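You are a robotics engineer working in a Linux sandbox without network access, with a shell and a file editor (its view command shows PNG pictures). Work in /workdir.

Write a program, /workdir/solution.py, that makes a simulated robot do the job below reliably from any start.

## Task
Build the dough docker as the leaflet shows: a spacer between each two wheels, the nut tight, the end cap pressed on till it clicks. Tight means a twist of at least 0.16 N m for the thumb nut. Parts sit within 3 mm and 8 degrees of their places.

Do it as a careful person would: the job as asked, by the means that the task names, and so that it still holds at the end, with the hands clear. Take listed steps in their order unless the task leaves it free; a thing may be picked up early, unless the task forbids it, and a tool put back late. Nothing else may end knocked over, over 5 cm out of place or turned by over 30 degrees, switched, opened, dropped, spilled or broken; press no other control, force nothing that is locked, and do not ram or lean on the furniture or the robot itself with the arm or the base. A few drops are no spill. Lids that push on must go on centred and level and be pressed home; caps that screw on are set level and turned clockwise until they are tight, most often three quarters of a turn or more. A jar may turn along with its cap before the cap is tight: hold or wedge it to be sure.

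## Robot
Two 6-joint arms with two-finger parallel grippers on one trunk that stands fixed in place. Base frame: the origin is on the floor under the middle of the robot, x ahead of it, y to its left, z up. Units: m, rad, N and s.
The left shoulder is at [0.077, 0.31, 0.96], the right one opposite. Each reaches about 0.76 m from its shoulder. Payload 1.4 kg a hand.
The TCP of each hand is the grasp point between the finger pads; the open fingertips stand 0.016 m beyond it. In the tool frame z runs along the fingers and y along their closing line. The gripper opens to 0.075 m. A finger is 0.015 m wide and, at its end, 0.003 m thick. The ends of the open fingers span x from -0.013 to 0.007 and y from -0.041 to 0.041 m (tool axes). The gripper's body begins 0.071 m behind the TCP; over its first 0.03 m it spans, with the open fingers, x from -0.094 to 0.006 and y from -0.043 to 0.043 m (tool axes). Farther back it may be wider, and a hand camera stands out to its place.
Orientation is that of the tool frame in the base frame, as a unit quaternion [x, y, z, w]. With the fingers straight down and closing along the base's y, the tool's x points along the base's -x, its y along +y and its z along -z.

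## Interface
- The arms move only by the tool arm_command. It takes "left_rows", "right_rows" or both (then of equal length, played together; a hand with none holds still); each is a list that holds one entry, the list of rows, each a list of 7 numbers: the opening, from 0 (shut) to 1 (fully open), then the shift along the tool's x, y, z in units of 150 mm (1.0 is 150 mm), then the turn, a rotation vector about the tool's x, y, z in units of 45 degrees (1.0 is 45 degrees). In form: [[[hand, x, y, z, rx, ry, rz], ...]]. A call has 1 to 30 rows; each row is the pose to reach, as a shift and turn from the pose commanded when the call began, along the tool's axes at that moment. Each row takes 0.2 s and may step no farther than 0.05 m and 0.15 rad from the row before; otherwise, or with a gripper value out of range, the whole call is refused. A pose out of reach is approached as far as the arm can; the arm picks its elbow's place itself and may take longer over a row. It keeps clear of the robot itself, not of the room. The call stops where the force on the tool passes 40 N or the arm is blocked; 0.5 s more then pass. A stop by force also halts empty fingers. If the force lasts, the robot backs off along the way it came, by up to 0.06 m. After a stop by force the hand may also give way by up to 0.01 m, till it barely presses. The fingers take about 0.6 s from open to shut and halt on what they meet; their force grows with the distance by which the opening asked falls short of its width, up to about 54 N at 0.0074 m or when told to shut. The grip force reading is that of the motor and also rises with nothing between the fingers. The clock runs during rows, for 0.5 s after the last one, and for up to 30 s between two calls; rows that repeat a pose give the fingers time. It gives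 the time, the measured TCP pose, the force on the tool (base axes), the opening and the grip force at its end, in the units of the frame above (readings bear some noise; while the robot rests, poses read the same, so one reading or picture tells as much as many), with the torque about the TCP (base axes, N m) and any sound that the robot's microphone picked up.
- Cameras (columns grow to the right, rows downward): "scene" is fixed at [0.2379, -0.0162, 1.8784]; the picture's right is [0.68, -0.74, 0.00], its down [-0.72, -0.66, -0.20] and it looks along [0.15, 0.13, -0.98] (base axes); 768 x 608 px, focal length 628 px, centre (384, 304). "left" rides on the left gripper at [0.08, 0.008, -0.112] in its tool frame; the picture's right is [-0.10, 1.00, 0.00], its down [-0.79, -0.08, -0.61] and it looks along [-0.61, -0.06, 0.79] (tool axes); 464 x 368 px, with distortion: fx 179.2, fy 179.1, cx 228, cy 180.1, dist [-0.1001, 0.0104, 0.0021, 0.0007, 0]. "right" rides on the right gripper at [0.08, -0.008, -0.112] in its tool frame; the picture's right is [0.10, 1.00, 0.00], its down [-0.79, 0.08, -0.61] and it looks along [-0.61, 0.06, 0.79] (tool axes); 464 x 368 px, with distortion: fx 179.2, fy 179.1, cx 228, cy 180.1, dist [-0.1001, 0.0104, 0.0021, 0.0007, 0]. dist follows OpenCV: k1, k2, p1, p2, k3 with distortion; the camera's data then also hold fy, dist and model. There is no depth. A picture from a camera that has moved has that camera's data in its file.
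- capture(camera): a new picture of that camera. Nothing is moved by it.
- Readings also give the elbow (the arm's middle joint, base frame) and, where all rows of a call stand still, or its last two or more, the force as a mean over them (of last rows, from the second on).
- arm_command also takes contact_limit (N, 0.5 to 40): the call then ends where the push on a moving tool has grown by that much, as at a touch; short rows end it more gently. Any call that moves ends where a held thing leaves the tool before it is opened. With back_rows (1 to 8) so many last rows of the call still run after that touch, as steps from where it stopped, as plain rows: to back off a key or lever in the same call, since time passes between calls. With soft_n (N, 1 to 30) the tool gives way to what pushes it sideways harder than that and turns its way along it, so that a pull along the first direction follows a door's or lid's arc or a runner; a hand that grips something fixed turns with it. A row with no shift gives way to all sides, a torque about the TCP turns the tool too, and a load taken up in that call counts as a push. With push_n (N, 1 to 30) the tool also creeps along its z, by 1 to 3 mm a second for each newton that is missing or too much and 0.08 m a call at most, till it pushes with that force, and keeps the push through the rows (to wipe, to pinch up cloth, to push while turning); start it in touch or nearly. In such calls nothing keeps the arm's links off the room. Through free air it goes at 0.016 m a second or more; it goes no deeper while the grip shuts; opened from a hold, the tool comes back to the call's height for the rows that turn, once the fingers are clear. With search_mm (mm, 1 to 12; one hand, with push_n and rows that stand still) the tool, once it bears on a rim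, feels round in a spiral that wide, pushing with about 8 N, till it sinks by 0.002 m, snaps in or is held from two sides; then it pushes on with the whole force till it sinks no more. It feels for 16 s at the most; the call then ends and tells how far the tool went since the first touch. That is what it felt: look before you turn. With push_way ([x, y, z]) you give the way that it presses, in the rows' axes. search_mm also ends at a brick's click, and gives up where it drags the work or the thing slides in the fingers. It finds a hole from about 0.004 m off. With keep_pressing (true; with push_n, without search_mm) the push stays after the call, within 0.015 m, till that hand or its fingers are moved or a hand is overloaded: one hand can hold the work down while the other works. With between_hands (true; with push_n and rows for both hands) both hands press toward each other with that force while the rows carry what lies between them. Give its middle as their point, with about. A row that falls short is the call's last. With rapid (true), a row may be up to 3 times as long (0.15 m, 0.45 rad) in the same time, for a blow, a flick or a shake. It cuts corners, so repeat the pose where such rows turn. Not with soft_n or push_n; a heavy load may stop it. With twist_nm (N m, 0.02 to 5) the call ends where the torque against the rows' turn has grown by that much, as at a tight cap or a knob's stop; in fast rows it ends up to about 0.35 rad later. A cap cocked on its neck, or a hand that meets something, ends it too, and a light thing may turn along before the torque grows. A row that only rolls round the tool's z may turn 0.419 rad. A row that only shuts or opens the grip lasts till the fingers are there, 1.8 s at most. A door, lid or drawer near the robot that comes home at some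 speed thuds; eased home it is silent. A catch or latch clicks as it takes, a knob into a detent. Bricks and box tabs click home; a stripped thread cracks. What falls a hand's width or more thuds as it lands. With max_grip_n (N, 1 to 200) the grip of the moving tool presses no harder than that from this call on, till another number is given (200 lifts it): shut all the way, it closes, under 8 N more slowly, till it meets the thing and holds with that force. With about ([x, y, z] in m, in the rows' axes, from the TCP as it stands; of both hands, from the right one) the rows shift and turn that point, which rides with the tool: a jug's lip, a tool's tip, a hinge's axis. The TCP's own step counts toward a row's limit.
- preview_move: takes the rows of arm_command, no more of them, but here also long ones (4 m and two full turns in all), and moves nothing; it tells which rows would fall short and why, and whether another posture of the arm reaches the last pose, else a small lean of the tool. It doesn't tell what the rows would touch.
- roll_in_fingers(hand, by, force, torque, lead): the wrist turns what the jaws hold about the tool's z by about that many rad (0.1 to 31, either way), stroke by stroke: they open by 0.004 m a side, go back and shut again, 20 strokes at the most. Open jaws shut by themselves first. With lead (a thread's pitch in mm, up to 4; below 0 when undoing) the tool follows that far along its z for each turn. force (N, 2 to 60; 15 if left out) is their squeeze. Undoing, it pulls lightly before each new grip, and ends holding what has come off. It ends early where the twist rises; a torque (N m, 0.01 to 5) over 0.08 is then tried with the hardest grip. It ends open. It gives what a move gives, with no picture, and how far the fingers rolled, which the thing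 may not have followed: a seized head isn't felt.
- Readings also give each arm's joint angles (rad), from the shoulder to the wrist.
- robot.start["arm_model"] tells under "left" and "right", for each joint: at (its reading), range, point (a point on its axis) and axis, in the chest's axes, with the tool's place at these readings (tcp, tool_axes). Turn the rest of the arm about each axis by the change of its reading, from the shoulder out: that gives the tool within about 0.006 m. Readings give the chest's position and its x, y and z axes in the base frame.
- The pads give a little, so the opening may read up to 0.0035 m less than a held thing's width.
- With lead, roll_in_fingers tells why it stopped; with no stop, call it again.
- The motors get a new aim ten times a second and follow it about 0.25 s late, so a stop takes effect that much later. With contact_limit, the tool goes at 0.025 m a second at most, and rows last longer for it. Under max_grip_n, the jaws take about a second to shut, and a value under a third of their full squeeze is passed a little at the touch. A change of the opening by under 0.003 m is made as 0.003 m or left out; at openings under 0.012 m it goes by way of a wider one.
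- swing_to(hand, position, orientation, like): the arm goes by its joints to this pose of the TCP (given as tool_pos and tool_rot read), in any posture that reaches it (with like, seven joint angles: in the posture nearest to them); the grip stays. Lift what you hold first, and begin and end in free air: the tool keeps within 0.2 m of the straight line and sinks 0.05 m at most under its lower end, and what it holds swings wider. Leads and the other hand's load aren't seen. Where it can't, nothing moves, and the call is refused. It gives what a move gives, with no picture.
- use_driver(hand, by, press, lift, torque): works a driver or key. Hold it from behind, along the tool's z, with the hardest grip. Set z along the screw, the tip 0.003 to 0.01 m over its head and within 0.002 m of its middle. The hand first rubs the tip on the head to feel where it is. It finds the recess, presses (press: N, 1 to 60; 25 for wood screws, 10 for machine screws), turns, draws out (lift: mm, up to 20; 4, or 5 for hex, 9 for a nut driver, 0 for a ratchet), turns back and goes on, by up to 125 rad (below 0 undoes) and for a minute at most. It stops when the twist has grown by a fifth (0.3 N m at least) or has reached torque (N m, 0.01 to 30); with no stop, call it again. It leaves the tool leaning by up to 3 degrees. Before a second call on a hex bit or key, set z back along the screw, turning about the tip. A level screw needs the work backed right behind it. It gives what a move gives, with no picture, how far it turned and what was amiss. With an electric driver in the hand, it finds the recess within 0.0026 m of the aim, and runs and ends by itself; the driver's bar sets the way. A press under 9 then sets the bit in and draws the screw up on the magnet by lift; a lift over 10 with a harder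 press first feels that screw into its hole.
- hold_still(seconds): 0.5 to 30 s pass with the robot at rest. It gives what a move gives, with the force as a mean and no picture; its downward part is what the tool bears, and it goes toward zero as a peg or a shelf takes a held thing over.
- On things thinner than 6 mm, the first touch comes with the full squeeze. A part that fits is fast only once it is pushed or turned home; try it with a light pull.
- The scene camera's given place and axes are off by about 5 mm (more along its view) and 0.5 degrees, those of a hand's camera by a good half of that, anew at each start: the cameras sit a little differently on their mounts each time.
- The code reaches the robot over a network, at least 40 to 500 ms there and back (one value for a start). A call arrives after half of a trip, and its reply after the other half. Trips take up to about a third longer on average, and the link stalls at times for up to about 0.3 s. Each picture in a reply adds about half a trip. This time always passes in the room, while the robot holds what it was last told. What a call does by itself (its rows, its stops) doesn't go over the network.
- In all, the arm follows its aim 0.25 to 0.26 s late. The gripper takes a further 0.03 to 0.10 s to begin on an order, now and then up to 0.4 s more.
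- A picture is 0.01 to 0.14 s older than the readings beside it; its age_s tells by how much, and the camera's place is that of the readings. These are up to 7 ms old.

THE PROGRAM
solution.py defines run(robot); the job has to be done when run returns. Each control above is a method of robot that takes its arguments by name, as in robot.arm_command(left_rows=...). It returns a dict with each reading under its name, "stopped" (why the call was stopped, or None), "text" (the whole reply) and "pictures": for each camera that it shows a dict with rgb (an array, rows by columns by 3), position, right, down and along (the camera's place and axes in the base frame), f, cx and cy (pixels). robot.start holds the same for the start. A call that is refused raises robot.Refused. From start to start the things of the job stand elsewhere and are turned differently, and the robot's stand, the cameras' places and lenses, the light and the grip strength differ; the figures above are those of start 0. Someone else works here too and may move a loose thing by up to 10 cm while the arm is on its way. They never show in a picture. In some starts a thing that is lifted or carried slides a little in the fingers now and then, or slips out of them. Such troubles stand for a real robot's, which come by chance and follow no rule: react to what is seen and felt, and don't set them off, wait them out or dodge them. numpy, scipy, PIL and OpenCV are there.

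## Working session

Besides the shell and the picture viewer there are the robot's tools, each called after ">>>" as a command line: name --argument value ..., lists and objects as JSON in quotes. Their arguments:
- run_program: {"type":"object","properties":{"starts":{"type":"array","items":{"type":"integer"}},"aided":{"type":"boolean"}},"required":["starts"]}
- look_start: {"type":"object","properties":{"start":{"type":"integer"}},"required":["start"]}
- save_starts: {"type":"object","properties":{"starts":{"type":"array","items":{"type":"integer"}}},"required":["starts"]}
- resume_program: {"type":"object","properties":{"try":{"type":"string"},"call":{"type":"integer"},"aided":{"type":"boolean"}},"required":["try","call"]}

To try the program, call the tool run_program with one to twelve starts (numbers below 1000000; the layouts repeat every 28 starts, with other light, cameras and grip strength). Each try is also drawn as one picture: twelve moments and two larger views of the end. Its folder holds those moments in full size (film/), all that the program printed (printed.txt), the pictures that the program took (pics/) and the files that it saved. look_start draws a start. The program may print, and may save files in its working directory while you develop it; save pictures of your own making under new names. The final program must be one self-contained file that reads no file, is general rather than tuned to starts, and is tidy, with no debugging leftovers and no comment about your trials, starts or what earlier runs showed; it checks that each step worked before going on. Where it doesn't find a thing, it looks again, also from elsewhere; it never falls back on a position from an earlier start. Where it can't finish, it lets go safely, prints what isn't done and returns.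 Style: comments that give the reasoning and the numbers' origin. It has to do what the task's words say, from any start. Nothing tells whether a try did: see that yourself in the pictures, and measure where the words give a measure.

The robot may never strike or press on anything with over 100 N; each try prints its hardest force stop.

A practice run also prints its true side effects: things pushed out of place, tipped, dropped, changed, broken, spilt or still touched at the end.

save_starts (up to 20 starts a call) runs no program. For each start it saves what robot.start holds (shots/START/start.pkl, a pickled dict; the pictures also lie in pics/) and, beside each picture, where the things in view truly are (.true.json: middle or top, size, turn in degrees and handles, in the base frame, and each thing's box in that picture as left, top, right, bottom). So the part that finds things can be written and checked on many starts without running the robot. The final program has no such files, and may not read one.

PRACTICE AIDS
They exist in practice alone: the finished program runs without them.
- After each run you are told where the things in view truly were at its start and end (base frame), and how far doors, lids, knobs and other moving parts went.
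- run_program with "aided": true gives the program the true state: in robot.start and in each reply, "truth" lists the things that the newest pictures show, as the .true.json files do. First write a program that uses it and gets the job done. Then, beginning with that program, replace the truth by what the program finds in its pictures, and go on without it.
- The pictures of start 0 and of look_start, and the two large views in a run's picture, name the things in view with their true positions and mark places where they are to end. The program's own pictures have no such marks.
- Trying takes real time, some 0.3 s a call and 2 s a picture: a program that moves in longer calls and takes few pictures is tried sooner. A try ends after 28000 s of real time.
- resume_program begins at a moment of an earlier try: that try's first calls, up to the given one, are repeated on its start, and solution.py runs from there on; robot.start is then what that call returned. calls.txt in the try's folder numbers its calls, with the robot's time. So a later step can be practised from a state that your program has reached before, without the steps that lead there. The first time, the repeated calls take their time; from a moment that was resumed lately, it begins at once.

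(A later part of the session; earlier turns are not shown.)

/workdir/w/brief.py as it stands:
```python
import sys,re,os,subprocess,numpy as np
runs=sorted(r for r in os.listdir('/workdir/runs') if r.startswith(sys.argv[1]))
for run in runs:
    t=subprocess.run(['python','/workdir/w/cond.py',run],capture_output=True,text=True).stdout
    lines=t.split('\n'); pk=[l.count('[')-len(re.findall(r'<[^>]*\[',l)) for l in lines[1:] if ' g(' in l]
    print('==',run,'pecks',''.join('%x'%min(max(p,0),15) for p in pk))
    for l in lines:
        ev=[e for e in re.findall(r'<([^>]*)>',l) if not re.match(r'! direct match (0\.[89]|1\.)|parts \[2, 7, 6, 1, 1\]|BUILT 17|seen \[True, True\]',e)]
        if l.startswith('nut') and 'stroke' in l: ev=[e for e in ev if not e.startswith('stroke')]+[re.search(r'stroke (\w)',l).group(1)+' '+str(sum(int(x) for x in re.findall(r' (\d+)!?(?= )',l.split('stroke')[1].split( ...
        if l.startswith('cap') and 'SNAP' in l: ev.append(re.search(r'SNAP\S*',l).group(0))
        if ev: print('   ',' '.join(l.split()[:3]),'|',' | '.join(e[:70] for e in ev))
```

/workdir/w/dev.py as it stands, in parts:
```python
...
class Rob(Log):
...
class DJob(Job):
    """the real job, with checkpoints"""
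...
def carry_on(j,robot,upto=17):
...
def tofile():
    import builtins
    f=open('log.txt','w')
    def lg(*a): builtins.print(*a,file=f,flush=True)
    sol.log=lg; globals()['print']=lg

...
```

>>> run_program --starts '[533667,578358,367773,378563,336145,364057,705999,551082,42364,665576,764168,307350]'

```text
start 533667: the program ran to its end; ended at 781 s after 430 calls; force stops 0; side effects: none; picture: runs/032_start533667/film.png
truly, at the start (base frame, m): brass bush middle [0.727, -0.152, 0.744], turned -12.0 degrees; pin wheel middle [0.647, 0.152, 0.744], turned -41.0 degrees; blue spacer middle [0.513, -0.167, 0.744], turned 84.0 degrees; pin wheel middle [0.551, 0.195, 0.744], turned -37.0 degrees; blue spacer middle [0.504, -0.105, 0.744], turned -21.0 degrees; pin wheel middle [0.544, 0.075, 0.744], turned 4.0 degrees; blue spacer middle [0.548, -0.244, 0.744], turned -17.0 degrees; pin wheel middle [0.465, 0.209, 0.744], turned -2.0 degrees; blue spacer middle [0.45, 0.003, 0.744], turned 3.0 degrees; pin wheel middle [0.465, 0.119, 0.744], turned 20.0 degrees; blue spacer middle [0.34, -0.08, 0.744], turned -34.0 degrees; pin wheel middle [0.371, 0.244, 0.744], turned 57.0 degrees; blue spacer middle [0.369, -0.15, 0.744], turned 54.0 degrees; pin wheel middle [0.366, 0.007, 0.744], turned 78.0 degrees; brass bush middle [0.473, -0.044, 0.744], turned -37.0 degrees; thumb nut middle [0.567, -0.099, 0.746], turned 8.0 degrees
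truly, at the end (base frame, m): pin wheel middle [0.519, -0.002, 0.842], turned -71.0 degrees; blue spacer middle [0.519, -0.002, 0.816], turned 100.0 degrees; pin wheel middle [0.519, -0.002, 0.825], turned -71.0 degrees; blue spacer middle [0.519, -0.002, 0.833], turned -17.0 degrees; pin wheel middle [0.519, -0.002, 0.875], turned 38.0 degrees; blue spacer middle [0.519, -0.002, 0.867], turned 56.0 degrees; pin wheel middle [0.519, -0.001, 0.791], turned -26.0 degrees; blue spacer middle [0.519, -0.002, 0.85], turned -17.0 degrees; pin wheel middle [0.519, -0.002, 0.808], turned 4.0 degrees; pin wheel middle [0.519, -0.002, 0.858], turned 2.0 degrees; pin wheel middle [0.519, -0.002, 0.774], turned 64.0 degrees; thumb nut middle [0.519, -0.002, 0.895], turned 20.0 degrees; red end cap middle [0.519, -0.002, 0.911], turned 42.0 degrees; pink box right lid wing middle [0.376, 0.511, 0.741], turned to 0.0 degrees (shut 90.0, open 0.0); pink box lid middle [0.468, 0.514, 0.741], turned to 0.0 degrees (shut 90.0, open 0.0); pink box lid flap middle [0.468, 0.417, 0.741], turned to 0.0 degrees (shut 90.0, open 0.0)
truly, parts that move: pink box right lid wing turns from 90 (shut) to 0 (open) degrees: 0 at the start, 0 to 0 on the way, 0 at the end; pink box lid turns from 90 (shut) to 0 (open) degrees: 0 at the start, 0 to 0 on the way, 0 at the end; pink box lid flap turns from 90 (shut) to 0 (open) degrees: 0 at the start, 0 to 0 on the way, 0 at the end
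The dough docker is built.

start 578358: the program ran to its end; ended at 741 s after 420 calls; force stops 0; side effects: none; picture: runs/032_start578358/film.png
truly, at the start (base frame, m): brass bush middle [0.567, -0.129, 0.744], turned 62.0 degrees; pin wheel middle [0.647, 0.109, 0.744], turned -47.0 degrees; blue spacer middle [0.506, -0.25, 0.744], turned -75.0 degrees; pin wheel middle [0.549, 0.15, 0.744], turned -56.0 degrees; blue spacer middle [0.507, -0.166, 0.744], turned -171.0 degrees; pin wheel middle [0.55, 0.044, 0.744], turned -24.0 degrees; blue spacer middle [0.462, -0.253, 0.744], turned 2.0 degrees; pin wheel middle [0.465, 0.159, 0.744], turned -2.0 degrees; blue spacer middle [0.445, -0.198, 0.744], turned -6.0 degrees; pin wheel middle [0.375, -0.045, 0.744], turned 15.0 degrees; blue spacer middle [0.404, -0.287, 0.744], turned 10.0 degrees; pin wheel middle [0.365, 0.171, 0.744], turned 46.0 degrees; blue spacer middle [0.372, -0.181, 0.744], turned -36.0 degrees; pin wheel middle [0.457, 0.048, 0.744], turned 68.0 degrees; brass bush middle [0.583, -0.192, 0.744], turned 154.0 degrees; thumb nut middle [0.709, -0.15, 0.746], turned 2.0 degrees
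truly, at the end (base frame, m): brass bush middle [0.52, -0.051, 0.884], turned 55.0 degrees; pin wheel middle [0.52, -0.051, 0.875], turned -83.0 degrees; pin wheel middle [0.52, -0.051, 0.825], turned -73.0 degrees; blue spacer middle [0.52, -0.051, 0.85], turned -160.0 degrees; pin wheel middle [0.52, -0.051, 0.842], turned -36.0 degrees; pin wheel middle [0.52, -0.051, 0.858], turned -38.0 degrees; pin wheel middle [0.519, -0.051, 0.774], turned -13.0 degrees; blue spacer middle [0.52, -0.051, 0.867], turned 79.0 degrees; pin wheel middle [0.519, -0.051, 0.791], turned 39.0 degrees; pin wheel middle [0.52, -0.051, 0.808], turned 63.0 degrees; thumb nut middle [0.519, -0.051, 0.895], turned 18.0 degrees; red end cap middle [0.519, -0.051, 0.911], turned 17.0 degrees; pink box right lid wing middle [0.376, 0.461, 0.741], turned to 0.0 degrees (shut 90.0, open 0.0); pink box lid middle [0.468, 0.464, 0.741], turned to 0.0 degrees (shut 90.0, open 0.0); pink box back wall middle [0.468, 0.566, 0.741], turned to -0.0 degrees (shut 90.0, open 0.0); cooling rack middle [0.59, -0.58, 0.879], turned -90.0 degrees
truly, parts that move: pink box right lid wing turns from 90 (shut) to 0 (open) degrees: 0 at the start, 0 to 0 on the way, 0 at the end; pink box lid turns from 90 (shut) to 0 (open) degrees: 0 at the start, 0 to 0 on the way, 0 at the end; pink box back wall turns from 90 (shut) to 0 (open) degrees: -0 at the start, -0 to -0 on the way, -0 at the end
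The dough docker is built.

start 367773: the program ran to its end; ended at 743 s after 386 calls; force stops 0; side effects: none; picture: runs/032_start367773/film.png
truly, at the start (base frame, m): brass bush middle [0.326, -0.252, 0.744], turned 97.0 degrees; pin wheel middle [0.605, 0.085, 0.744], turned -64.0 degrees; blue spacer middle [0.522, -0.209, 0.744], turned -170.0 degrees; pin wheel middle [0.584, 0.186, 0.744], turned -47.0 degrees; blue spacer middle [0.484, -0.137, 0.744], turned -47.0 degrees; pin wheel middle [0.515, 0.091, 0.744], turned -19.0 degrees; blue spacer middle [0.412, -0.228, 0.744], turned -27.0 degrees; pin wheel middle [0.448, 0.26, 0.744], turned 7.0 degrees; blue spacer middle [0.432, -0.046, 0.744], turned -4.0 degrees; pin wheel middle [0.423, 0.159, 0.744], turned 28.0 degrees; blue spacer middle [0.415, -0.116, 0.744], turned -2.0 degrees; pin wheel middle [0.327, 0.204, 0.744], turned 60.0 degrees; blue spacer middle [0.357, -0.102, 0.744], turned 91.0 degrees; pin wheel middle [0.315, -0.004, 0.744], turned 52.0 degrees; brass bush middle [0.547, -0.158, 0.744], turned -11.0 degrees; thumb nut middle [0.546, -0.069, 0.746], turned 1.0 degrees
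truly, at the end (base frame, m): brass bush middle [0.47, -0.002, 0.884], turned 150.0 degrees; pin wheel middle [0.47, -0.002, 0.875], turned -74.0 degrees; blue spacer middle [0.469, -0.002, 0.85], turned -145.0 degrees; pin wheel middle [0.469, -0.002, 0.858], turned -73.0 degrees; blue spacer middle [0.47, -0.002, 0.833], turned -24.0 degrees; pin wheel middle [0.47, -0.002, 0.825], turned -24.0 degrees; pin wheel middle [0.47, -0.002, 0.808], turned -27.0 degrees; blue spacer middle [0.469, -0.002, 0.867], turned -16.0 degrees; pin wheel middle [0.47, -0.002, 0.842], turned 37.0 degrees; pin wheel middle [0.469, -0.002, 0.774], turned 29.0 degrees; pin wheel middle [0.47, -0.001, 0.791], turned 46.0 degrees; thumb nut middle [0.469, -0.002, 0.895], turned 12.0 degrees; red end cap middle [0.469, -0.002, 0.911], turned -147.0 degrees; pink box right lid wing middle [0.326, 0.511, 0.741], turned to 0.0 degrees (shut 90.0, open 0.0); cooling rack middle [0.54, -0.53, 0.879], turned -90.0 degrees; pink box lid middle [0.418, 0.514, 0.741], turned to 0.0 degrees (shut 90.0, open 0.0)
truly, parts that move: pink box right lid wing turns from 90 (shut) to 0 (open) degrees: 0 at the start, 0 to 0 on the way, 0 at the end; pink box lid turns from 90 (shut) to 0 (open) degrees: 0 at the start, 0 to 0 on the way, 0 at the end
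The dough docker is built.

start 378563: the program ran to its end; ended at 301 s after 212 calls; force stops 0; side effects: none; picture: runs/032_start378563/film.png
truly, at the start (base frame, m): brass bush middle [0.599, 0.263, 0.744], turned -83.0 degrees; pin wheel middle [0.479, 0.525, 0.744], turned -11.0 degrees; blue spacer middle [0.552, 0.314, 0.744], turned -39.0 degrees; pin wheel middle [0.345, 0.567, 0.744], turned 19.0 degrees; blue spacer middle [0.524, 0.355, 0.744], turned -72.0 degrees; pin wheel middle [0.425, 0.448, 0.744], turned 25.0 degrees; blue spacer middle [0.576, 0.227, 0.744], turned 48.0 degrees; pin wheel middle [0.232, 0.502, 0.744], turned 51.0 degrees; blue spacer middle [0.493, 0.235, 0.744], turned 39.0 degrees; pin wheel middle [0.378, 0.319, 0.744], turned 65.0 degrees; blue spacer middle [0.445, 0.164, 0.744], turned 75.0 degrees; pin wheel middle [0.168, 0.439, 0.744], turned 73.0 degrees; blue spacer middle [0.345, 0.237, 0.744], turned 116.0 degrees; pin wheel middle [0.298, 0.416, 0.744], turned 133.0 degrees; brass bush middle [0.522, 0.142, 0.744], turned 16.0 degrees; thumb nut middle [0.588, 0.41, 0.746], turned 31.0 degrees
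truly, at the end (base frame, m): brass bush middle [0.599, 0.263, 0.744], turned -83.0 degrees; pin wheel middle [0.44, 0.368, 0.842], turned 11.0 degrees; pin wheel middle [0.44, 0.368, 0.775], turned -23.0 degrees; blue spacer middle [0.44, 0.368, 0.867], turned -19.0 degrees; pin wheel middle [0.44, 0.368, 0.859], turned 82.0 degrees; pin wheel middle [0.439, 0.368, 0.825], turned 36.0 degrees; pin wheel middle [0.44, 0.368, 0.791], turned 81.0 degrees; pin wheel middle [0.168, 0.439, 0.744], turned 73.0 degrees; pin wheel middle [0.44, 0.368, 0.808], turned 77.0 degrees; thumb nut middle [0.588, 0.41, 0.746], turned 31.0 degrees; red end cap middle [0.607, 0.322, 0.747], turned 25.0 degrees; docker frame middle [0.494, 0.423, 0.832], turned -45.0 degrees; leaflet middle [0.546, 0.692, 0.873], turned -46.0 degrees; pink box lid flap middle [0.107, 0.626, 0.741], turned to 0.0 degrees (shut 90.0, open 0.0); pink box left lid wing middle [0.105, 0.757, 0.741], turned to 0.0 degrees (shut 90.0, open 0.0); pink box lid middle [0.038, 0.695, 0.741], turned to 0.0 degrees (shut 90.0, open 0.0)
truly, parts that move: pink box lid flap turns from 90 (shut) to 0 (open) degrees: 0 at the start, 0 to 0 on the way, 0 at the end; pink box left lid wing turns from 90 (shut) to 0 (open) degrees: 0 at the start, 0 to 0 on the way, 0 at the end; pink box lid turns from 90 (shut) to 0 (open) degrees: 0 at the start, 0 to 0 on the way, 0 at the end
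Not finished: no wheel could be picked up. Not yet on the axle: wheel, bush, nut, cap

start 336145: the program ran to its end; ended at 844 s after 389 calls; force stops 0; side effects: none; picture: runs/032_start336145/film.png
truly, at the start (base frame, m): brass bush middle [0.467, -0.257, 0.744], turned 164.0 degrees; pin wheel middle [0.598, 0.079, 0.744], turned -61.0 degrees; blue spacer middle [0.525, -0.205, 0.744], turned -53.0 degrees; pin wheel middle [0.505, 0.154, 0.744], turned -29.0 degrees; blue spacer middle [0.412, -0.086, 0.744], turned -62.0 degrees; pin wheel middle [0.505, 0.05, 0.744], turned -13.0 degrees; blue spacer middle [0.512, -0.256, 0.744], turned -18.0 degrees; pin wheel middle [0.416, 0.201, 0.744], turned 7.0 degrees; blue spacer middle [0.409, -0.185, 0.744], turned 6.0 degrees; pin wheel middle [0.415, 0.069, 0.744], turned 20.0 degrees; blue spacer middle [0.361, -0.272, 0.744], turned 35.0 degrees; pin wheel middle [0.318, 0.186, 0.744], turned -74.0 degrees; blue spacer middle [0.349, -0.206, 0.744], turned 47.0 degrees; pin wheel middle [0.327, -0.077, 0.744], turned 71.0 degrees; brass bush middle [0.405, -0.28, 0.744], turned 79.0 degrees; thumb nut middle [0.576, -0.136, 0.746], turned 17.0 degrees
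truly, at the end (base frame, m): pin wheel middle [0.47, -0.051, 0.858], turned -71.0 degrees; blue spacer middle [0.47, -0.051, 0.867], turned -35.0 degrees; pin wheel middle [0.47, -0.051, 0.825], turned -49.0 degrees; pin wheel middle [0.47, -0.051, 0.875], turned -40.0 degrees; pin wheel middle [0.47, -0.051, 0.808], turned -3.0 degrees; pin wheel middle [0.47, -0.052, 0.842], turned -9.0 degrees; pin wheel middle [0.47, -0.051, 0.791], turned -84.0 degrees; pin wheel middle [0.47, -0.051, 0.774], turned 68.0 degrees; brass bush middle [0.47, -0.051, 0.884], turned 130.0 degrees; thumb nut middle [0.47, -0.052, 0.895], turned 31.0 degrees; red end cap middle [0.47, -0.052, 0.911], turned 23.0 degrees; pink box right lid wing middle [0.326, 0.461, 0.741], turned to 0.0 degrees (shut 90.0, open 0.0); pink box lid middle [0.418, 0.464, 0.741], turned to 0.0 degrees (shut 90.0, open 0.0); pink box right back ear middle [0.316, 0.567, 0.741], turned to 0.0 degrees (shut 90.0, open 0.0); cooling rack middle [0.54, -0.58, 0.879], turned -90.0 degrees; pink box lid flap middle [0.418, 0.367, 0.741], turned to 0.0 degrees (shut 90.0, open 0.0)
truly, parts that move: pink box right lid wing turns from 90 (shut) to 0 (open) degrees: 0 at the start, 0 to 0 on the way, 0 at the end; pink box lid turns from 90 (shut) to 0 (open) degrees: 0 at the start, 0 to 0 on the way, 0 at the end; pink box right back ear turns from 90 (shut) to 0 (open) degrees: 0 at the start, 0 to 0 on the way, 0 at the end; pink box lid flap turns from 90 (shut) to 0 (open) degrees: 0 at the start, 0 to 0 on the way, 0 at the end
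The dough docker is built.

start 364057: the program ran to its end; ended at 775 s after 382 calls; force stops 0; side effects: none; picture: runs/032_start364057/film.png
truly, at the start (base frame, m): brass bush middle [0.294, -0.098, 0.744], turned -59.0 degrees; pin wheel middle [0.543, 0.031, 0.744], turned -73.0 degrees; blue spacer middle [0.44, -0.269, 0.744], turned -42.0 degrees; pin wheel middle [0.5, 0.141, 0.744], turned -54.0 degrees; blue spacer middle [0.342, -0.111, 0.744], turned -53.0 degrees; pin wheel middle [0.442, 0.001, 0.744], turned -1.0 degrees; blue spacer middle [0.401, -0.159, 0.744], turned -37.0 degrees; pin wheel middle [0.389, 0.159, 0.744], turned 6.0 degrees; blue spacer middle [0.293, -0.142, 0.744], turned -16.0 degrees; pin wheel middle [0.365, 0.019, 0.744], turned 20.0 degrees; blue spacer middle [0.364, -0.22, 0.744], turned -2.0 degrees; pin wheel middle [0.294, 0.16, 0.744], turned 13.0 degrees; blue spacer middle [0.268, -0.218, 0.744], turned 35.0 degrees; pin wheel middle [0.267, -0.019, 0.744], turned 58.0 degrees; brass bush middle [0.325, -0.323, 0.744], turned 149.0 degrees; thumb nut middle [0.469, -0.184, 0.746], turned -34.0 degrees
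truly, at the end (base frame, m): pin wheel middle [0.423, -0.1, 0.825], turned -84.0 degrees; pin wheel middle [0.423, -0.1, 0.791], turned -104.0 degrees; pin wheel middle [0.423, -0.1, 0.808], turned -12.0 degrees; blue spacer middle [0.423, -0.1, 0.867], turned -83.0 degrees; pin wheel middle [0.423, -0.1, 0.858], turned -49.0 degrees; pin wheel middle [0.423, -0.101, 0.774], turned 27.0 degrees; pin wheel middle [0.423, -0.1, 0.842], turned -10.0 degrees; pin wheel middle [0.423, -0.1, 0.875], turned 97.0 degrees; brass bush middle [0.423, -0.1, 0.884], turned -171.0 degrees; thumb nut middle [0.423, -0.1, 0.895], turned -21.0 degrees; red end cap middle [0.423, -0.1, 0.911], turned -20.0 degrees; pink box right lid wing middle [0.276, 0.411, 0.741], turned to 0.0 degrees (shut 90.0, open 0.0); cooling rack middle [0.49, -0.63, 0.879], turned -90.0 degrees; pink box lid middle [0.368, 0.414, 0.741], turned to 0.0 degrees (shut 90.0, open 0.0); pink box left lid wing middle [0.46, 0.411, 0.741], turned to 0.0 degrees (shut 90.0, open 0.0); pink box lid flap middle [0.368, 0.317, 0.741], turned to 0.0 degrees (shut 90.0, open 0.0)
truly, parts that move: pink box right lid wing turns from 90 (shut) to 0 (open) degrees: 0 at the start, 0 to 0 on the way, 0 at the end; pink box lid turns from 90 (shut) to 0 (open) degrees: 0 at the start, 0 to 0 on the way, 0 at the end; pink box left lid wing turns from 90 (shut) to 0 (open) degrees: 0 at the start, 0 to 0 on the way, 0 at the end; pink box lid flap turns from 90 (shut) to 0 (open) degrees: 0 at the start, 0 to 0 on the way, 0 at the end
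The dough docker is built.

start 705999: the program ran to its end; ended at 839 s after 447 calls; force stops 0; side effects: none; picture: runs/032_start705999/film.png
truly, at the start (base frame, m): brass bush middle [0.532, -0.289, 0.744], turned 58.0 degrees; pin wheel middle [0.638, 0.046, 0.744], turned -66.0 degrees; blue spacer middle [0.59, -0.216, 0.744], turned -88.0 degrees; pin wheel middle [0.563, 0.136, 0.744], turned -53.0 degrees; blue spacer middle [0.559, -0.158, 0.744], turned 0.0 degrees; pin wheel middle [0.55, 0.044, 0.744], turned -24.0 degrees; blue spacer middle [0.534, -0.229, 0.744], turned -21.0 degrees; pin wheel middle [0.468, 0.149, 0.744], turned -2.0 degrees; blue spacer middle [0.441, -0.103, 0.744], turned 1.0 degrees; pin wheel middle [0.469, 0.051, 0.744], turned 5.0 degrees; blue spacer middle [0.35, -0.091, 0.744], turned 46.0 degrees; pin wheel middle [0.36, 0.174, 0.744], turned 38.0 degrees; blue spacer middle [0.464, -0.254, 0.744], turned 45.0 degrees; pin wheel middle [0.387, -0.014, 0.744], turned 91.0 degrees; brass bush middle [0.413, -0.255, 0.744], turned -13.0 degrees; thumb nut middle [0.615, -0.136, 0.746], turned 75.0 degrees
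truly, at the end (base frame, m): pin wheel middle [0.519, -0.051, 0.858], turned -75.0 degrees; blue spacer middle [0.519, -0.051, 0.867], turned -66.0 degrees; pin wheel middle [0.519, -0.051, 0.825], turned -73.0 degrees; blue spacer middle [0.52, -0.051, 0.85], turned 10.0 degrees; pin wheel middle [0.519, -0.051, 0.875], turned 6.0 degrees; pin wheel middle [0.519, -0.051, 0.842], turned 1.0 degrees; pin wheel middle [0.52, -0.052, 0.774], turned -2.0 degrees; pin wheel middle [0.519, -0.051, 0.808], turned 1.0 degrees; pin wheel middle [0.519, -0.051, 0.791], turned 102.0 degrees; brass bush middle [0.519, -0.051, 0.884], turned 92.0 degrees; thumb nut middle [0.52, -0.051, 0.895], turned 88.0 degrees; red end cap middle [0.52, -0.051, 0.911], turned 15.0 degrees; pink box lid middle [0.468, 0.464, 0.741], turned to 0.0 degrees (shut 90.0, open 0.0); cooling rack middle [0.59, -0.58, 0.879], turned -90.0 degrees; pink box lid flap middle [0.468, 0.367, 0.741], turned to 0.0 degrees (shut 90.0, open 0.0); pink box left lid wing middle [0.56, 0.461, 0.741], turned to 0.0 degrees (shut 90.0, open 0.0)
truly, parts that move: pink box lid turns from 90 (shut) to 0 (open) degrees: 0 at the start, 0 to 0 on the way, 0 at the end; pink box lid flap turns from 90 (shut) to 0 (open) degrees: 0 at the start, 0 to 0 on the way, 0 at the end; pink box left lid wing turns from 90 (shut) to 0 (open) degrees: 0 at the start, 0 to 0 on the way, 0 at the end
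The dough docker is built.

start 551082: the program ran to its end; ended at 740 s after 391 calls; force stops 0; side effects: none; picture: runs/032_start551082/film.png
truly, at the start (base frame, m): brass bush middle [0.423, 0.096, 0.744], turned -28.0 degrees; pin wheel middle [0.604, 0.246, 0.744], turned -79.0 degrees; blue spacer middle [0.496, -0.081, 0.744], turned -23.0 degrees; pin wheel middle [0.5, 0.322, 0.744], turned -30.0 degrees; blue spacer middle [0.464, 0.01, 0.744], turned -60.0 degrees; pin wheel middle [0.506, 0.226, 0.744], turned -47.0 degrees; blue spacer middle [0.411, -0.126, 0.744], turned 6.0 degrees; pin wheel middle [0.415, 0.309, 0.744], turned -2.0 degrees; blue spacer middle [0.519, -0.013, 0.744], turned -11.0 degrees; pin wheel middle [0.415, 0.219, 0.744], turned 20.0 degrees; blue spacer middle [0.413, 0.025, 0.744], turned -133.0 degrees; pin wheel middle [0.393, 0.395, 0.744], turned 26.0 degrees; blue spacer middle [0.352, -0.003, 0.744], turned 18.0 degrees; pin wheel middle [0.32, 0.14, 0.744], turned 43.0 degrees; brass bush middle [0.298, 0.058, 0.744], turned -88.0 degrees; thumb nut middle [0.584, 0.018, 0.746], turned -108.0 degrees
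truly, at the end (base frame, m): brass bush middle [0.47, 0.099, 0.884], turned -48.0 degrees; pin wheel middle [0.47, 0.099, 0.875], turned -98.0 degrees; pin wheel middle [0.47, 0.099, 0.842], turned -62.0 degrees; pin wheel middle [0.47, 0.099, 0.858], turned -62.0 degrees; blue spacer middle [0.47, 0.099, 0.867], turned 32.0 degrees; pin wheel middle [0.469, 0.098, 0.791], turned -21.0 degrees; pin wheel middle [0.47, 0.098, 0.808], turned 9.0 degrees; pin wheel middle [0.47, 0.099, 0.825], turned -26.0 degrees; pin wheel middle [0.47, 0.099, 0.774], turned 51.0 degrees; thumb nut middle [0.47, 0.099, 0.895], turned -93.0 degrees; red end cap middle [0.47, 0.099, 0.911], turned 23.0 degrees; cooling rack middle [0.54, -0.43, 0.879], turned -90.0 degrees; pink box lid flap middle [0.418, 0.517, 0.741], turned to 0.0 degrees (shut 90.0, open 0.0); pink box right lid wing middle [0.326, 0.611, 0.741], turned to 0.0 degrees (shut 90.0, open 0.0); pink box lid middle [0.418, 0.614, 0.741], turned to 0.0 degrees (shut 90.0, open 0.0); pink box left lid wing middle [0.51, 0.611, 0.741], turned to 0.0 degrees (shut 90.0, open 0.0)
truly, parts that move: pink box lid flap turns from 90 (shut) to 0 (open) degrees: 0 at the start, 0 to 0 on the way, 0 at the end; pink box right lid wing turns from 90 (shut) to 0 (open) degrees: 0 at the start, 0 to 0 on the way, 0 at the end; pink box lid turns from 90 (shut) to 0 (open) degrees: 0 at the start, 0 to 0 on the way, 0 at the end; pink box left lid wing turns from 90 (shut) to 0 (open) degrees: 0 at the start, 0 to 0 on the way, 0 at the end
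The dough docker is built.

start 42364: the program ran to its end; ended at 796 s after 463 calls; force stops 0; side effects: none; picture: runs/032_start42364/film.png
truly, at the start (base frame, m): brass bush middle [0.339, -0.032, 0.744], turned -137.0 degrees; pin wheel middle [0.634, 0.134, 0.744], turned -91.0 degrees; blue spacer middle [0.531, -0.176, 0.744], turned -79.0 degrees; pin wheel middle [0.55, 0.184, 0.744], turned -46.0 degrees; blue spacer middle [0.462, -0.049, 0.744], turned 0.0 degrees; pin wheel middle [0.55, 0.094, 0.744], turned -24.0 degrees; blue spacer middle [0.51, -0.095, 0.744], turned -166.0 degrees; pin wheel middle [0.507, 0.28, 0.744], turned -24.0 degrees; blue spacer middle [0.414, -0.036, 0.744], turned 158.0 degrees; pin wheel middle [0.465, 0.119, 0.744], turned 20.0 degrees; blue spacer middle [0.419, -0.237, 0.744], turned 42.0 degrees; pin wheel middle [0.388, 0.205, 0.744], turned 67.0 degrees; blue spacer middle [0.469, -0.217, 0.744], turned 69.0 degrees; pin wheel middle [0.358, 0.078, 0.744], turned 65.0 degrees; brass bush middle [0.477, 0.021, 0.744], turned -34.0 degrees; thumb nut middle [0.7, -0.095, 0.746], turned 125.0 degrees
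truly, at the end (base frame, m): pin wheel middle [0.519, 0.0, 0.875], turned -106.0 degrees; pin wheel middle [0.519, 0.0, 0.825], turned -64.0 degrees; pin wheel middle [0.519, 0.0, 0.842], turned -30.0 degrees; pin wheel middle [0.519, 0.0, 0.858], turned -64.0 degrees; pin wheel middle [0.519, 0.0, 0.808], turned 5.0 degrees; blue spacer middle [0.519, 0.0, 0.85], turned 61.0 degrees; pin wheel middle [0.519, -0.001, 0.774], turned 41.0 degrees; blue spacer middle [0.519, 0.0, 0.867], turned 124.0 degrees; pin wheel middle [0.519, 0.0, 0.791], turned 82.0 degrees; brass bush middle [0.519, 0.0, 0.884], turned -57.0 degrees; thumb nut middle [0.519, -0.001, 0.895], turned 141.0 degrees; red end cap middle [0.519, -0.001, 0.911], turned -116.0 degrees; pink box right lid wing middle [0.376, 0.511, 0.741], turned to 0.0 degrees (shut 90.0, open 0.0); cooling rack middle [0.59, -0.53, 0.879], turned -90.0 degrees; pink box right back ear middle [0.366, 0.617, 0.741], turned to 0.0 degrees (shut 90.0, open 0.0); pink box lid middle [0.468, 0.514, 0.741], turned to 0.0 degrees (shut 90.0, open 0.0)
truly, parts that move: pink box right lid wing turns from 90 (shut) to 0 (open) degrees: 0 at the start, 0 to 0 on the way, 0 at the end; pink box right back ear turns from 90 (shut) to 0 (open) degrees: 0 at the start, 0 to 0 on the way, 0 at the end; pink box lid turns from 90 (shut) to 0 (open) degrees: 0 at the start, 0 to 0 on the way, 0 at the end
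The dough docker is built.

start 665576: the program ran to its end; ended at 832 s after 411 calls; force stops 0; side effects: none; picture: runs/032_start665576/film.png
truly, at the start (base frame, m): brass bush middle [0.534, -0.074, 0.744], turned -70.0 degrees; pin wheel middle [0.606, 0.252, 0.744], turned -8.0 degrees; blue spacer middle [0.491, -0.142, 0.744], turned 39.0 degrees; pin wheel middle [0.518, 0.254, 0.744], turned -64.0 degrees; blue spacer middle [0.482, -0.034, 0.744], turned -55.0 degrees; pin wheel middle [0.52, 0.155, 0.744], turned -7.0 degrees; blue spacer middle [0.403, -0.145, 0.744], turned 3.0 degrees; pin wheel middle [0.424, 0.304, 0.744], turned -7.0 degrees; blue spacer middle [0.381, 0.051, 0.744], turned 0.0 degrees; pin wheel middle [0.413, 0.136, 0.744], turned -7.0 degrees; blue spacer middle [0.414, -0.062, 0.744], turned 35.0 degrees; pin wheel middle [0.324, 0.24, 0.744], turned 30.0 degrees; blue spacer middle [0.332, -0.111, 0.744], turned 73.0 degrees; pin wheel middle [0.306, 0.132, 0.744], turned 67.0 degrees; brass bush middle [0.324, 0.043, 0.744], turned -49.0 degrees; thumb nut middle [0.635, -0.064, 0.746], turned 24.0 degrees
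truly, at the end (base frame, m): brass bush middle [0.472, 0.049, 0.884], turned -52.0 degrees; pin wheel middle [0.472, 0.049, 0.875], turned -30.0 degrees; pin wheel middle [0.472, 0.049, 0.858], turned -102.0 degrees; pin wheel middle [0.472, 0.049, 0.825], turned -30.0 degrees; pin wheel middle [0.472, 0.049, 0.808], turned -31.0 degrees; pin wheel middle [0.472, 0.049, 0.841], turned 6.0 degrees; pin wheel middle [0.472, 0.049, 0.791], turned 5.0 degrees; pin wheel middle [0.472, 0.049, 0.774], turned 75.0 degrees; thumb nut middle [0.472, 0.049, 0.895], turned 42.0 degrees; red end cap middle [0.472, 0.049, 0.911], turned 21.0 degrees; cooling rack middle [0.54, -0.48, 0.879], turned -90.0 degrees; pink box right lid wing middle [0.326, 0.561, 0.741], turned to 0.0 degrees (shut 90.0, open 0.0); pink box lid flap middle [0.418, 0.467, 0.741], turned to 0.0 degrees (shut 90.0, open 0.0); pink box lid middle [0.418, 0.564, 0.741], turned to 0.0 degrees (shut 90.0, open 0.0); pink box right back ear middle [0.316, 0.667, 0.741], turned to 0.0 degrees (shut 90.0, open 0.0); pink box left lid wing middle [0.51, 0.561, 0.741], turned to 0.0 degrees (shut 90.0, open 0.0)
truly, parts that move: pink box right lid wing turns from 90 (shut) to 0 (open) degrees: 0 at the start, 0 to 0 on the way, 0 at the end; pink box lid flap turns from 90 (shut) to 0 (open) degrees: 0 at the start, 0 to 0 on the way, 0 at the end; pink box lid turns from 90 (shut) to 0 (open) degrees: 0 at the start, 0 to 0 on the way, 0 at the end; pink box right back ear turns from 90 (shut) to 0 (open) degrees: 0 at the start, 0 to 0 on the way, 0 at the end; pink box left lid wing turns from 90 (shut) to 0 (open) degrees: 0 at the start, 0 to 0 on the way, 0 at the end
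The dough docker is built.

start 764168: the program ran to its end; ended at 781 s after 408 calls; force stops 0; side effects: none; picture: runs/032_start764168/film.png
truly, at the start (base frame, m): brass bush middle [0.387, -0.058, 0.744], turned 26.0 degrees; pin wheel middle [0.599, 0.126, 0.744], turned -56.0 degrees; blue spacer middle [0.535, -0.182, 0.744], turned -57.0 degrees; pin wheel middle [0.5, 0.134, 0.744], turned -46.0 degrees; blue spacer middle [0.447, -0.142, 0.744], turned -19.0 degrees; pin wheel middle [0.564, 0.028, 0.744], turned -10.0 degrees; blue spacer middle [0.473, -0.212, 0.744], turned -27.0 degrees; pin wheel middle [0.472, 0.227, 0.744], turned 16.0 degrees; blue spacer middle [0.391, -0.184, 0.744], turned 39.0 degrees; pin wheel middle [0.471, 0.043, 0.744], turned 28.0 degrees; blue spacer middle [0.369, -0.265, 0.744], turned 91.0 degrees; pin wheel middle [0.347, 0.153, 0.744], turned 45.0 degrees; blue spacer middle [0.33, -0.158, 0.744], turned 87.0 degrees; pin wheel middle [0.341, 0.033, 0.744], turned 85.0 degrees; brass bush middle [0.461, -0.266, 0.744], turned 2.0 degrees; thumb nut middle [0.582, -0.113, 0.746], turned -25.0 degrees
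truly, at the end (base frame, m): pin wheel middle [0.474, -0.05, 0.842], turned -80.0 degrees; blue spacer middle [0.474, -0.05, 0.867], turned -40.0 degrees; pin wheel middle [0.474, -0.05, 0.825], turned -77.0 degrees; blue spacer middle [0.474, -0.05, 0.833], turned -8.0 degrees; pin wheel middle [0.474, -0.05, 0.875], turned -4.0 degrees; blue spacer middle [0.474, -0.05, 0.85], turned -8.0 degrees; pin wheel middle [0.474, -0.05, 0.808], turned -6.0 degrees; pin wheel middle [0.474, -0.05, 0.858], turned 32.0 degrees; pin wheel middle [0.474, -0.05, 0.774], turned 33.0 degrees; pin wheel middle [0.474, -0.05, 0.791], turned 76.0 degrees; brass bush middle [0.474, -0.05, 0.884], turned 78.0 degrees; thumb nut middle [0.474, -0.05, 0.895], turned -63.0 degrees; red end cap middle [0.474, -0.05, 0.911], turned 40.0 degrees; cooling rack middle [0.54, -0.58, 0.879], turned -90.0 degrees; pink box lid middle [0.418, 0.464, 0.741], turned to 0.0 degrees (shut 90.0, open 0.0); pink box lid flap middle [0.418, 0.367, 0.741], turned to 0.0 degrees (shut 90.0, open 0.0)
truly, parts that move: pink box lid turns from 90 (shut) to 0 (open) degrees: 0 at the start, 0 to 0 on the way, 0 at the end; pink box lid flap turns from 90 (shut) to 0 (open) degrees: 0 at the start, 0 to 0 on the way, 0 at the end
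The dough docker is built.

start 307350: the program ran to its end; ended at 800 s after 437 calls; force stops 0; side effects: none; picture: runs/032_start307350/film.png
truly, at the start (base frame, m): brass bush middle [0.421, -0.013, 0.744], turned -151.0 degrees; pin wheel middle [0.641, 0.105, 0.744], turned -50.0 degrees; blue spacer middle [0.498, -0.195, 0.744], turned -79.0 degrees; pin wheel middle [0.57, 0.235, 0.744], turned -52.0 degrees; blue spacer middle [0.503, -0.133, 0.744], turned -4.0 degrees; pin wheel middle [0.55, 0.095, 0.744], turned 84.0 degrees; blue spacer middle [0.515, -0.241, 0.744], turned 8.0 degrees; pin wheel middle [0.477, 0.216, 0.744], turned 16.0 degrees; blue spacer middle [0.573, -0.191, 0.744], turned 45.0 degrees; pin wheel middle [0.465, 0.119, 0.744], turned 20.0 degrees; blue spacer middle [0.411, -0.219, 0.744], turned 35.0 degrees; pin wheel middle [0.372, 0.203, 0.744], turned 35.0 degrees; blue spacer middle [0.504, -0.052, 0.744], turned 146.0 degrees; pin wheel middle [0.367, 0.063, 0.744], turned 78.0 degrees; brass bush middle [0.575, -0.238, 0.744], turned -174.0 degrees; thumb nut middle [0.58, -0.097, 0.746], turned -30.0 degrees
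truly, at the end (base frame, m): pin wheel middle [0.52, -0.001, 0.875], turned -71.0 degrees; pin wheel middle [0.52, -0.001, 0.858], turned -71.0 degrees; pin wheel middle [0.52, -0.001, 0.842], turned 76.0 degrees; blue spacer middle [0.52, 0.0, 0.85], turned 85.0 degrees; pin wheel middle [0.52, -0.001, 0.808], turned 11.0 degrees; blue spacer middle [0.52, -0.001, 0.833], turned 58.0 degrees; pin wheel middle [0.52, -0.001, 0.825], turned 4.0 degrees; pin wheel middle [0.519, -0.001, 0.791], turned 4.0 degrees; blue spacer middle [0.52, -0.001, 0.867], turned 91.0 degrees; pin wheel middle [0.52, 0.0, 0.774], turned 75.0 degrees; brass bush middle [0.52, -0.001, 0.884], turned -111.0 degrees; thumb nut middle [0.52, -0.001, 0.895], turned -14.0 degrees; red end cap middle [0.52, -0.001, 0.911], turned -6.0 degrees; pink box right lid wing middle [0.376, 0.511, 0.741], turned to 0.0 degrees (shut 90.0, open 0.0); cooling rack middle [0.59, -0.53, 0.879], turned -90.0 degrees; pink box right back ear middle [0.366, 0.617, 0.741], turned to 0.0 degrees (shut 90.0, open 0.0)
truly, parts that move: pink box right lid wing turns from 90 (shut) to 0 (open) degrees: 0 at the start, 0 to 0 on the way, 0 at the end; pink box right back ear turns from 90 (shut) to 0 (open) degrees: 0 at the start, 0 to 0 on the way, 0 at the end
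The dough docker is built.
```

View /workdir/runs/032_start378563/film.png

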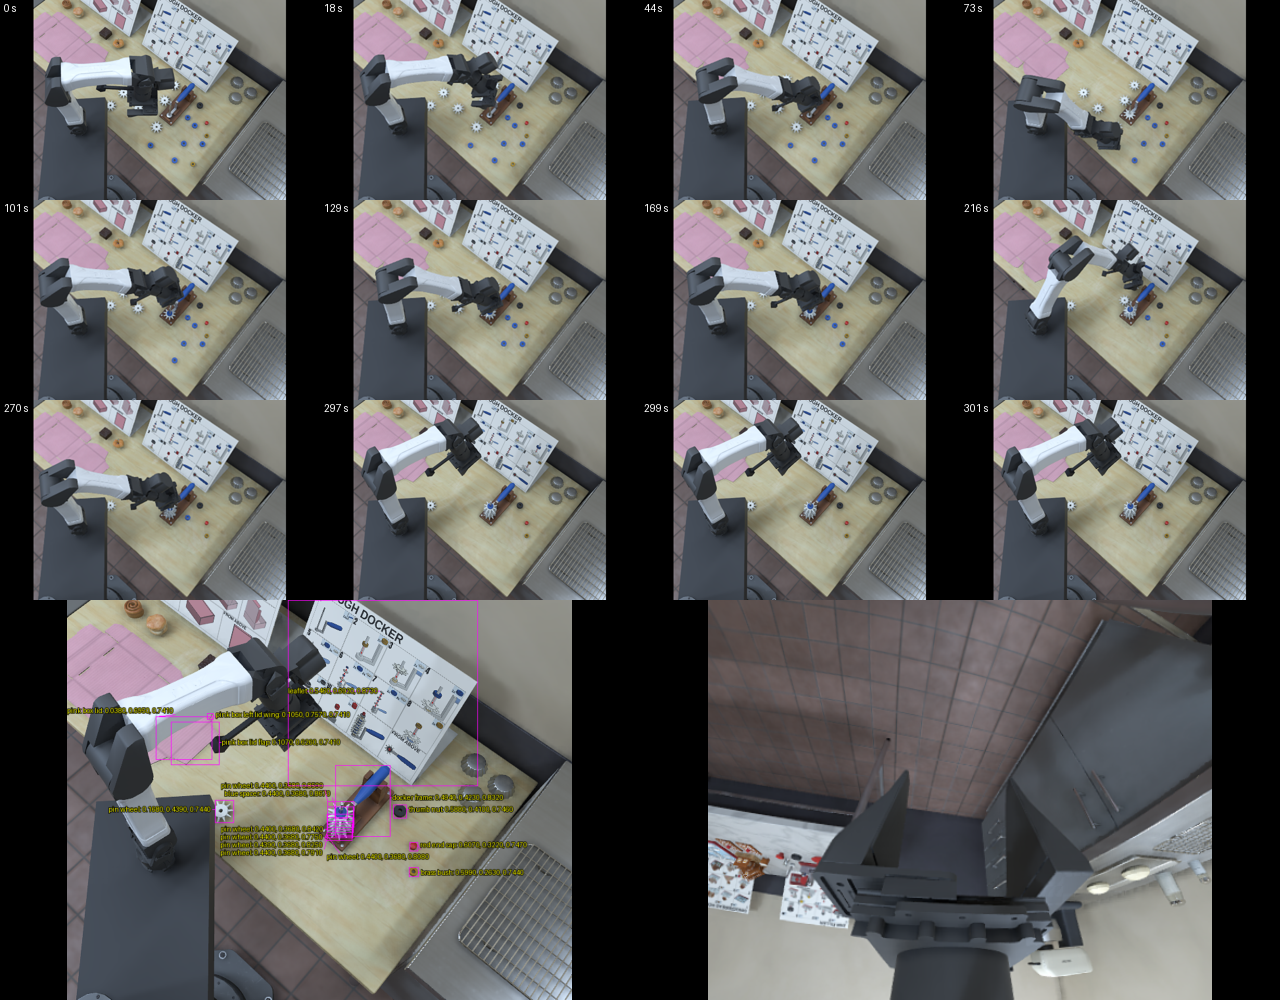

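```bash
cd /workdir/w; cp ../solution.py final_032.py; tail -12 ../runs/032_start378563/calls.txt; python3 brief.py 025_start3 | cut -c1-400; cat > ../solution.py <<'E'
import sys; sys.path.insert(0,'/workdir/w')
from dev import *
def run(robot):
    tofile()
    carry_on(DJob(Rob(robot)),robot,upto=14)
E
```

```text
201 293.7 s capture
202 296.1 s arm_command
203 296.1 s capture
204 296.5 s capture
205 297.0 s capture
206 297.4 s capture
207 297.9 s capture
208 298.4 s capture
209 298.9 s capture
210 299.5 s capture
211 300.0 s capture
212 300.5 s capture
== 025_start3 pecks 111111111112a72111
    ===== 025_start3 v | parts [2, 6, 6, 1, 1]
    spacer l p10 | ! direct match 0.35
    spacer l p44 | ! no plan wheel [array([0.15, 0.44, 0.74])] | drag wheel [0.15 0.44 0.74] left [116.55 -94.82  -6.39] [0.   0.07 0.  | drag down [-4.55 -1.32 -1.47] [1.5 1.  4.8] | drag end [-17.44  -3.36  -1.49] [ 0.4 -2.5  2.4]
    wheel l p25 | ! direct match 0.00 | ! struck off | ! no plan wheel []
    wheel l p20 | ! direct match 0.00 | ! struck off | ! no plan wheel []
    wheel l p20 | ! direct match 0.00 | ! struck off | ! no plan wheel [] | drag wheel [0.15 0.5  0.74] left [ -13.95 -166.3    24.16] [0.03 0.02  | drag down [ 0.42 -0.16 -1.71] [-0.4  1.6  6.8] | drag end [-13.4    4.09  -1.5 ] [-0.9 -2.   1.6]
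    wheel l p20 | ! direct match 0.00 | ! struck off | ! no plan wheel []
    nut l p44 | l 2165 136! 13!
    cap l p35 | SNAP8.6
```

>>> run_program --starts '[378563]'

```text
start 378563: the program ran to its end; ended at 318 s after 224 calls; force stops 0; side effects: none; picture: runs/033_start378563/film.png
truly, at the start (base frame, m): brass bush middle [0.599, 0.263, 0.744], turned -83.0 degrees; pin wheel middle [0.479, 0.525, 0.744], turned -11.0 degrees; blue spacer middle [0.552, 0.314, 0.744], turned -39.0 degrees; pin wheel middle [0.345, 0.567, 0.744], turned 19.0 degrees; blue spacer middle [0.524, 0.355, 0.744], turned -72.0 degrees; pin wheel middle [0.425, 0.448, 0.744], turned 25.0 degrees; blue spacer middle [0.576, 0.227, 0.744], turned 48.0 degrees; pin wheel middle [0.232, 0.502, 0.744], turned 51.0 degrees; blue spacer middle [0.493, 0.235, 0.744], turned 39.0 degrees; pin wheel middle [0.378, 0.319, 0.744], turned 65.0 degrees; blue spacer middle [0.445, 0.164, 0.744], turned 75.0 degrees; pin wheel middle [0.168, 0.439, 0.744], turned 73.0 degrees; blue spacer middle [0.345, 0.237, 0.744], turned 116.0 degrees; pin wheel middle [0.298, 0.416, 0.744], turned 133.0 degrees; brass bush middle [0.522, 0.142, 0.744], turned 16.0 degrees; thumb nut middle [0.588, 0.41, 0.746], turned 31.0 degrees
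truly, at the end (base frame, m): brass bush middle [0.599, 0.263, 0.744], turned -83.0 degrees; pin wheel middle [0.44, 0.368, 0.842], turned 10.0 degrees; pin wheel middle [0.44, 0.368, 0.775], turned -27.0 degrees; blue spacer middle [0.441, 0.368, 0.867], turned -20.0 degrees; pin wheel middle [0.44, 0.368, 0.859], turned 84.0 degrees; pin wheel middle [0.44, 0.368, 0.825], turned 33.0 degrees; pin wheel middle [0.44, 0.368, 0.791], turned 79.0 degrees; pin wheel middle [0.168, 0.439, 0.744], turned 73.0 degrees; pin wheel middle [0.44, 0.368, 0.808], turned 81.0 degrees; thumb nut middle [0.588, 0.41, 0.746], turned 31.0 degrees; red end cap middle [0.607, 0.322, 0.747], turned 25.0 degrees; docker frame middle [0.495, 0.423, 0.832], turned -45.0 degrees; leaflet middle [0.546, 0.692, 0.873], turned -46.0 degrees; pink box lid flap middle [0.107, 0.626, 0.741], turned to 0.0 degrees (shut 90.0, open 0.0); pink box lid middle [0.038, 0.695, 0.741], turned to 0.0 degrees (shut 90.0, open 0.0)
truly, parts that move: pink box lid flap turns from 90 (shut) to 0 (open) degrees: 0 at the start, 0 to 0 on the way, 0 at the end; pink box lid turns from 90 (shut) to 0 (open) degrees: 0 at the start, 0 to 0 on the way, 0 at the end
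```

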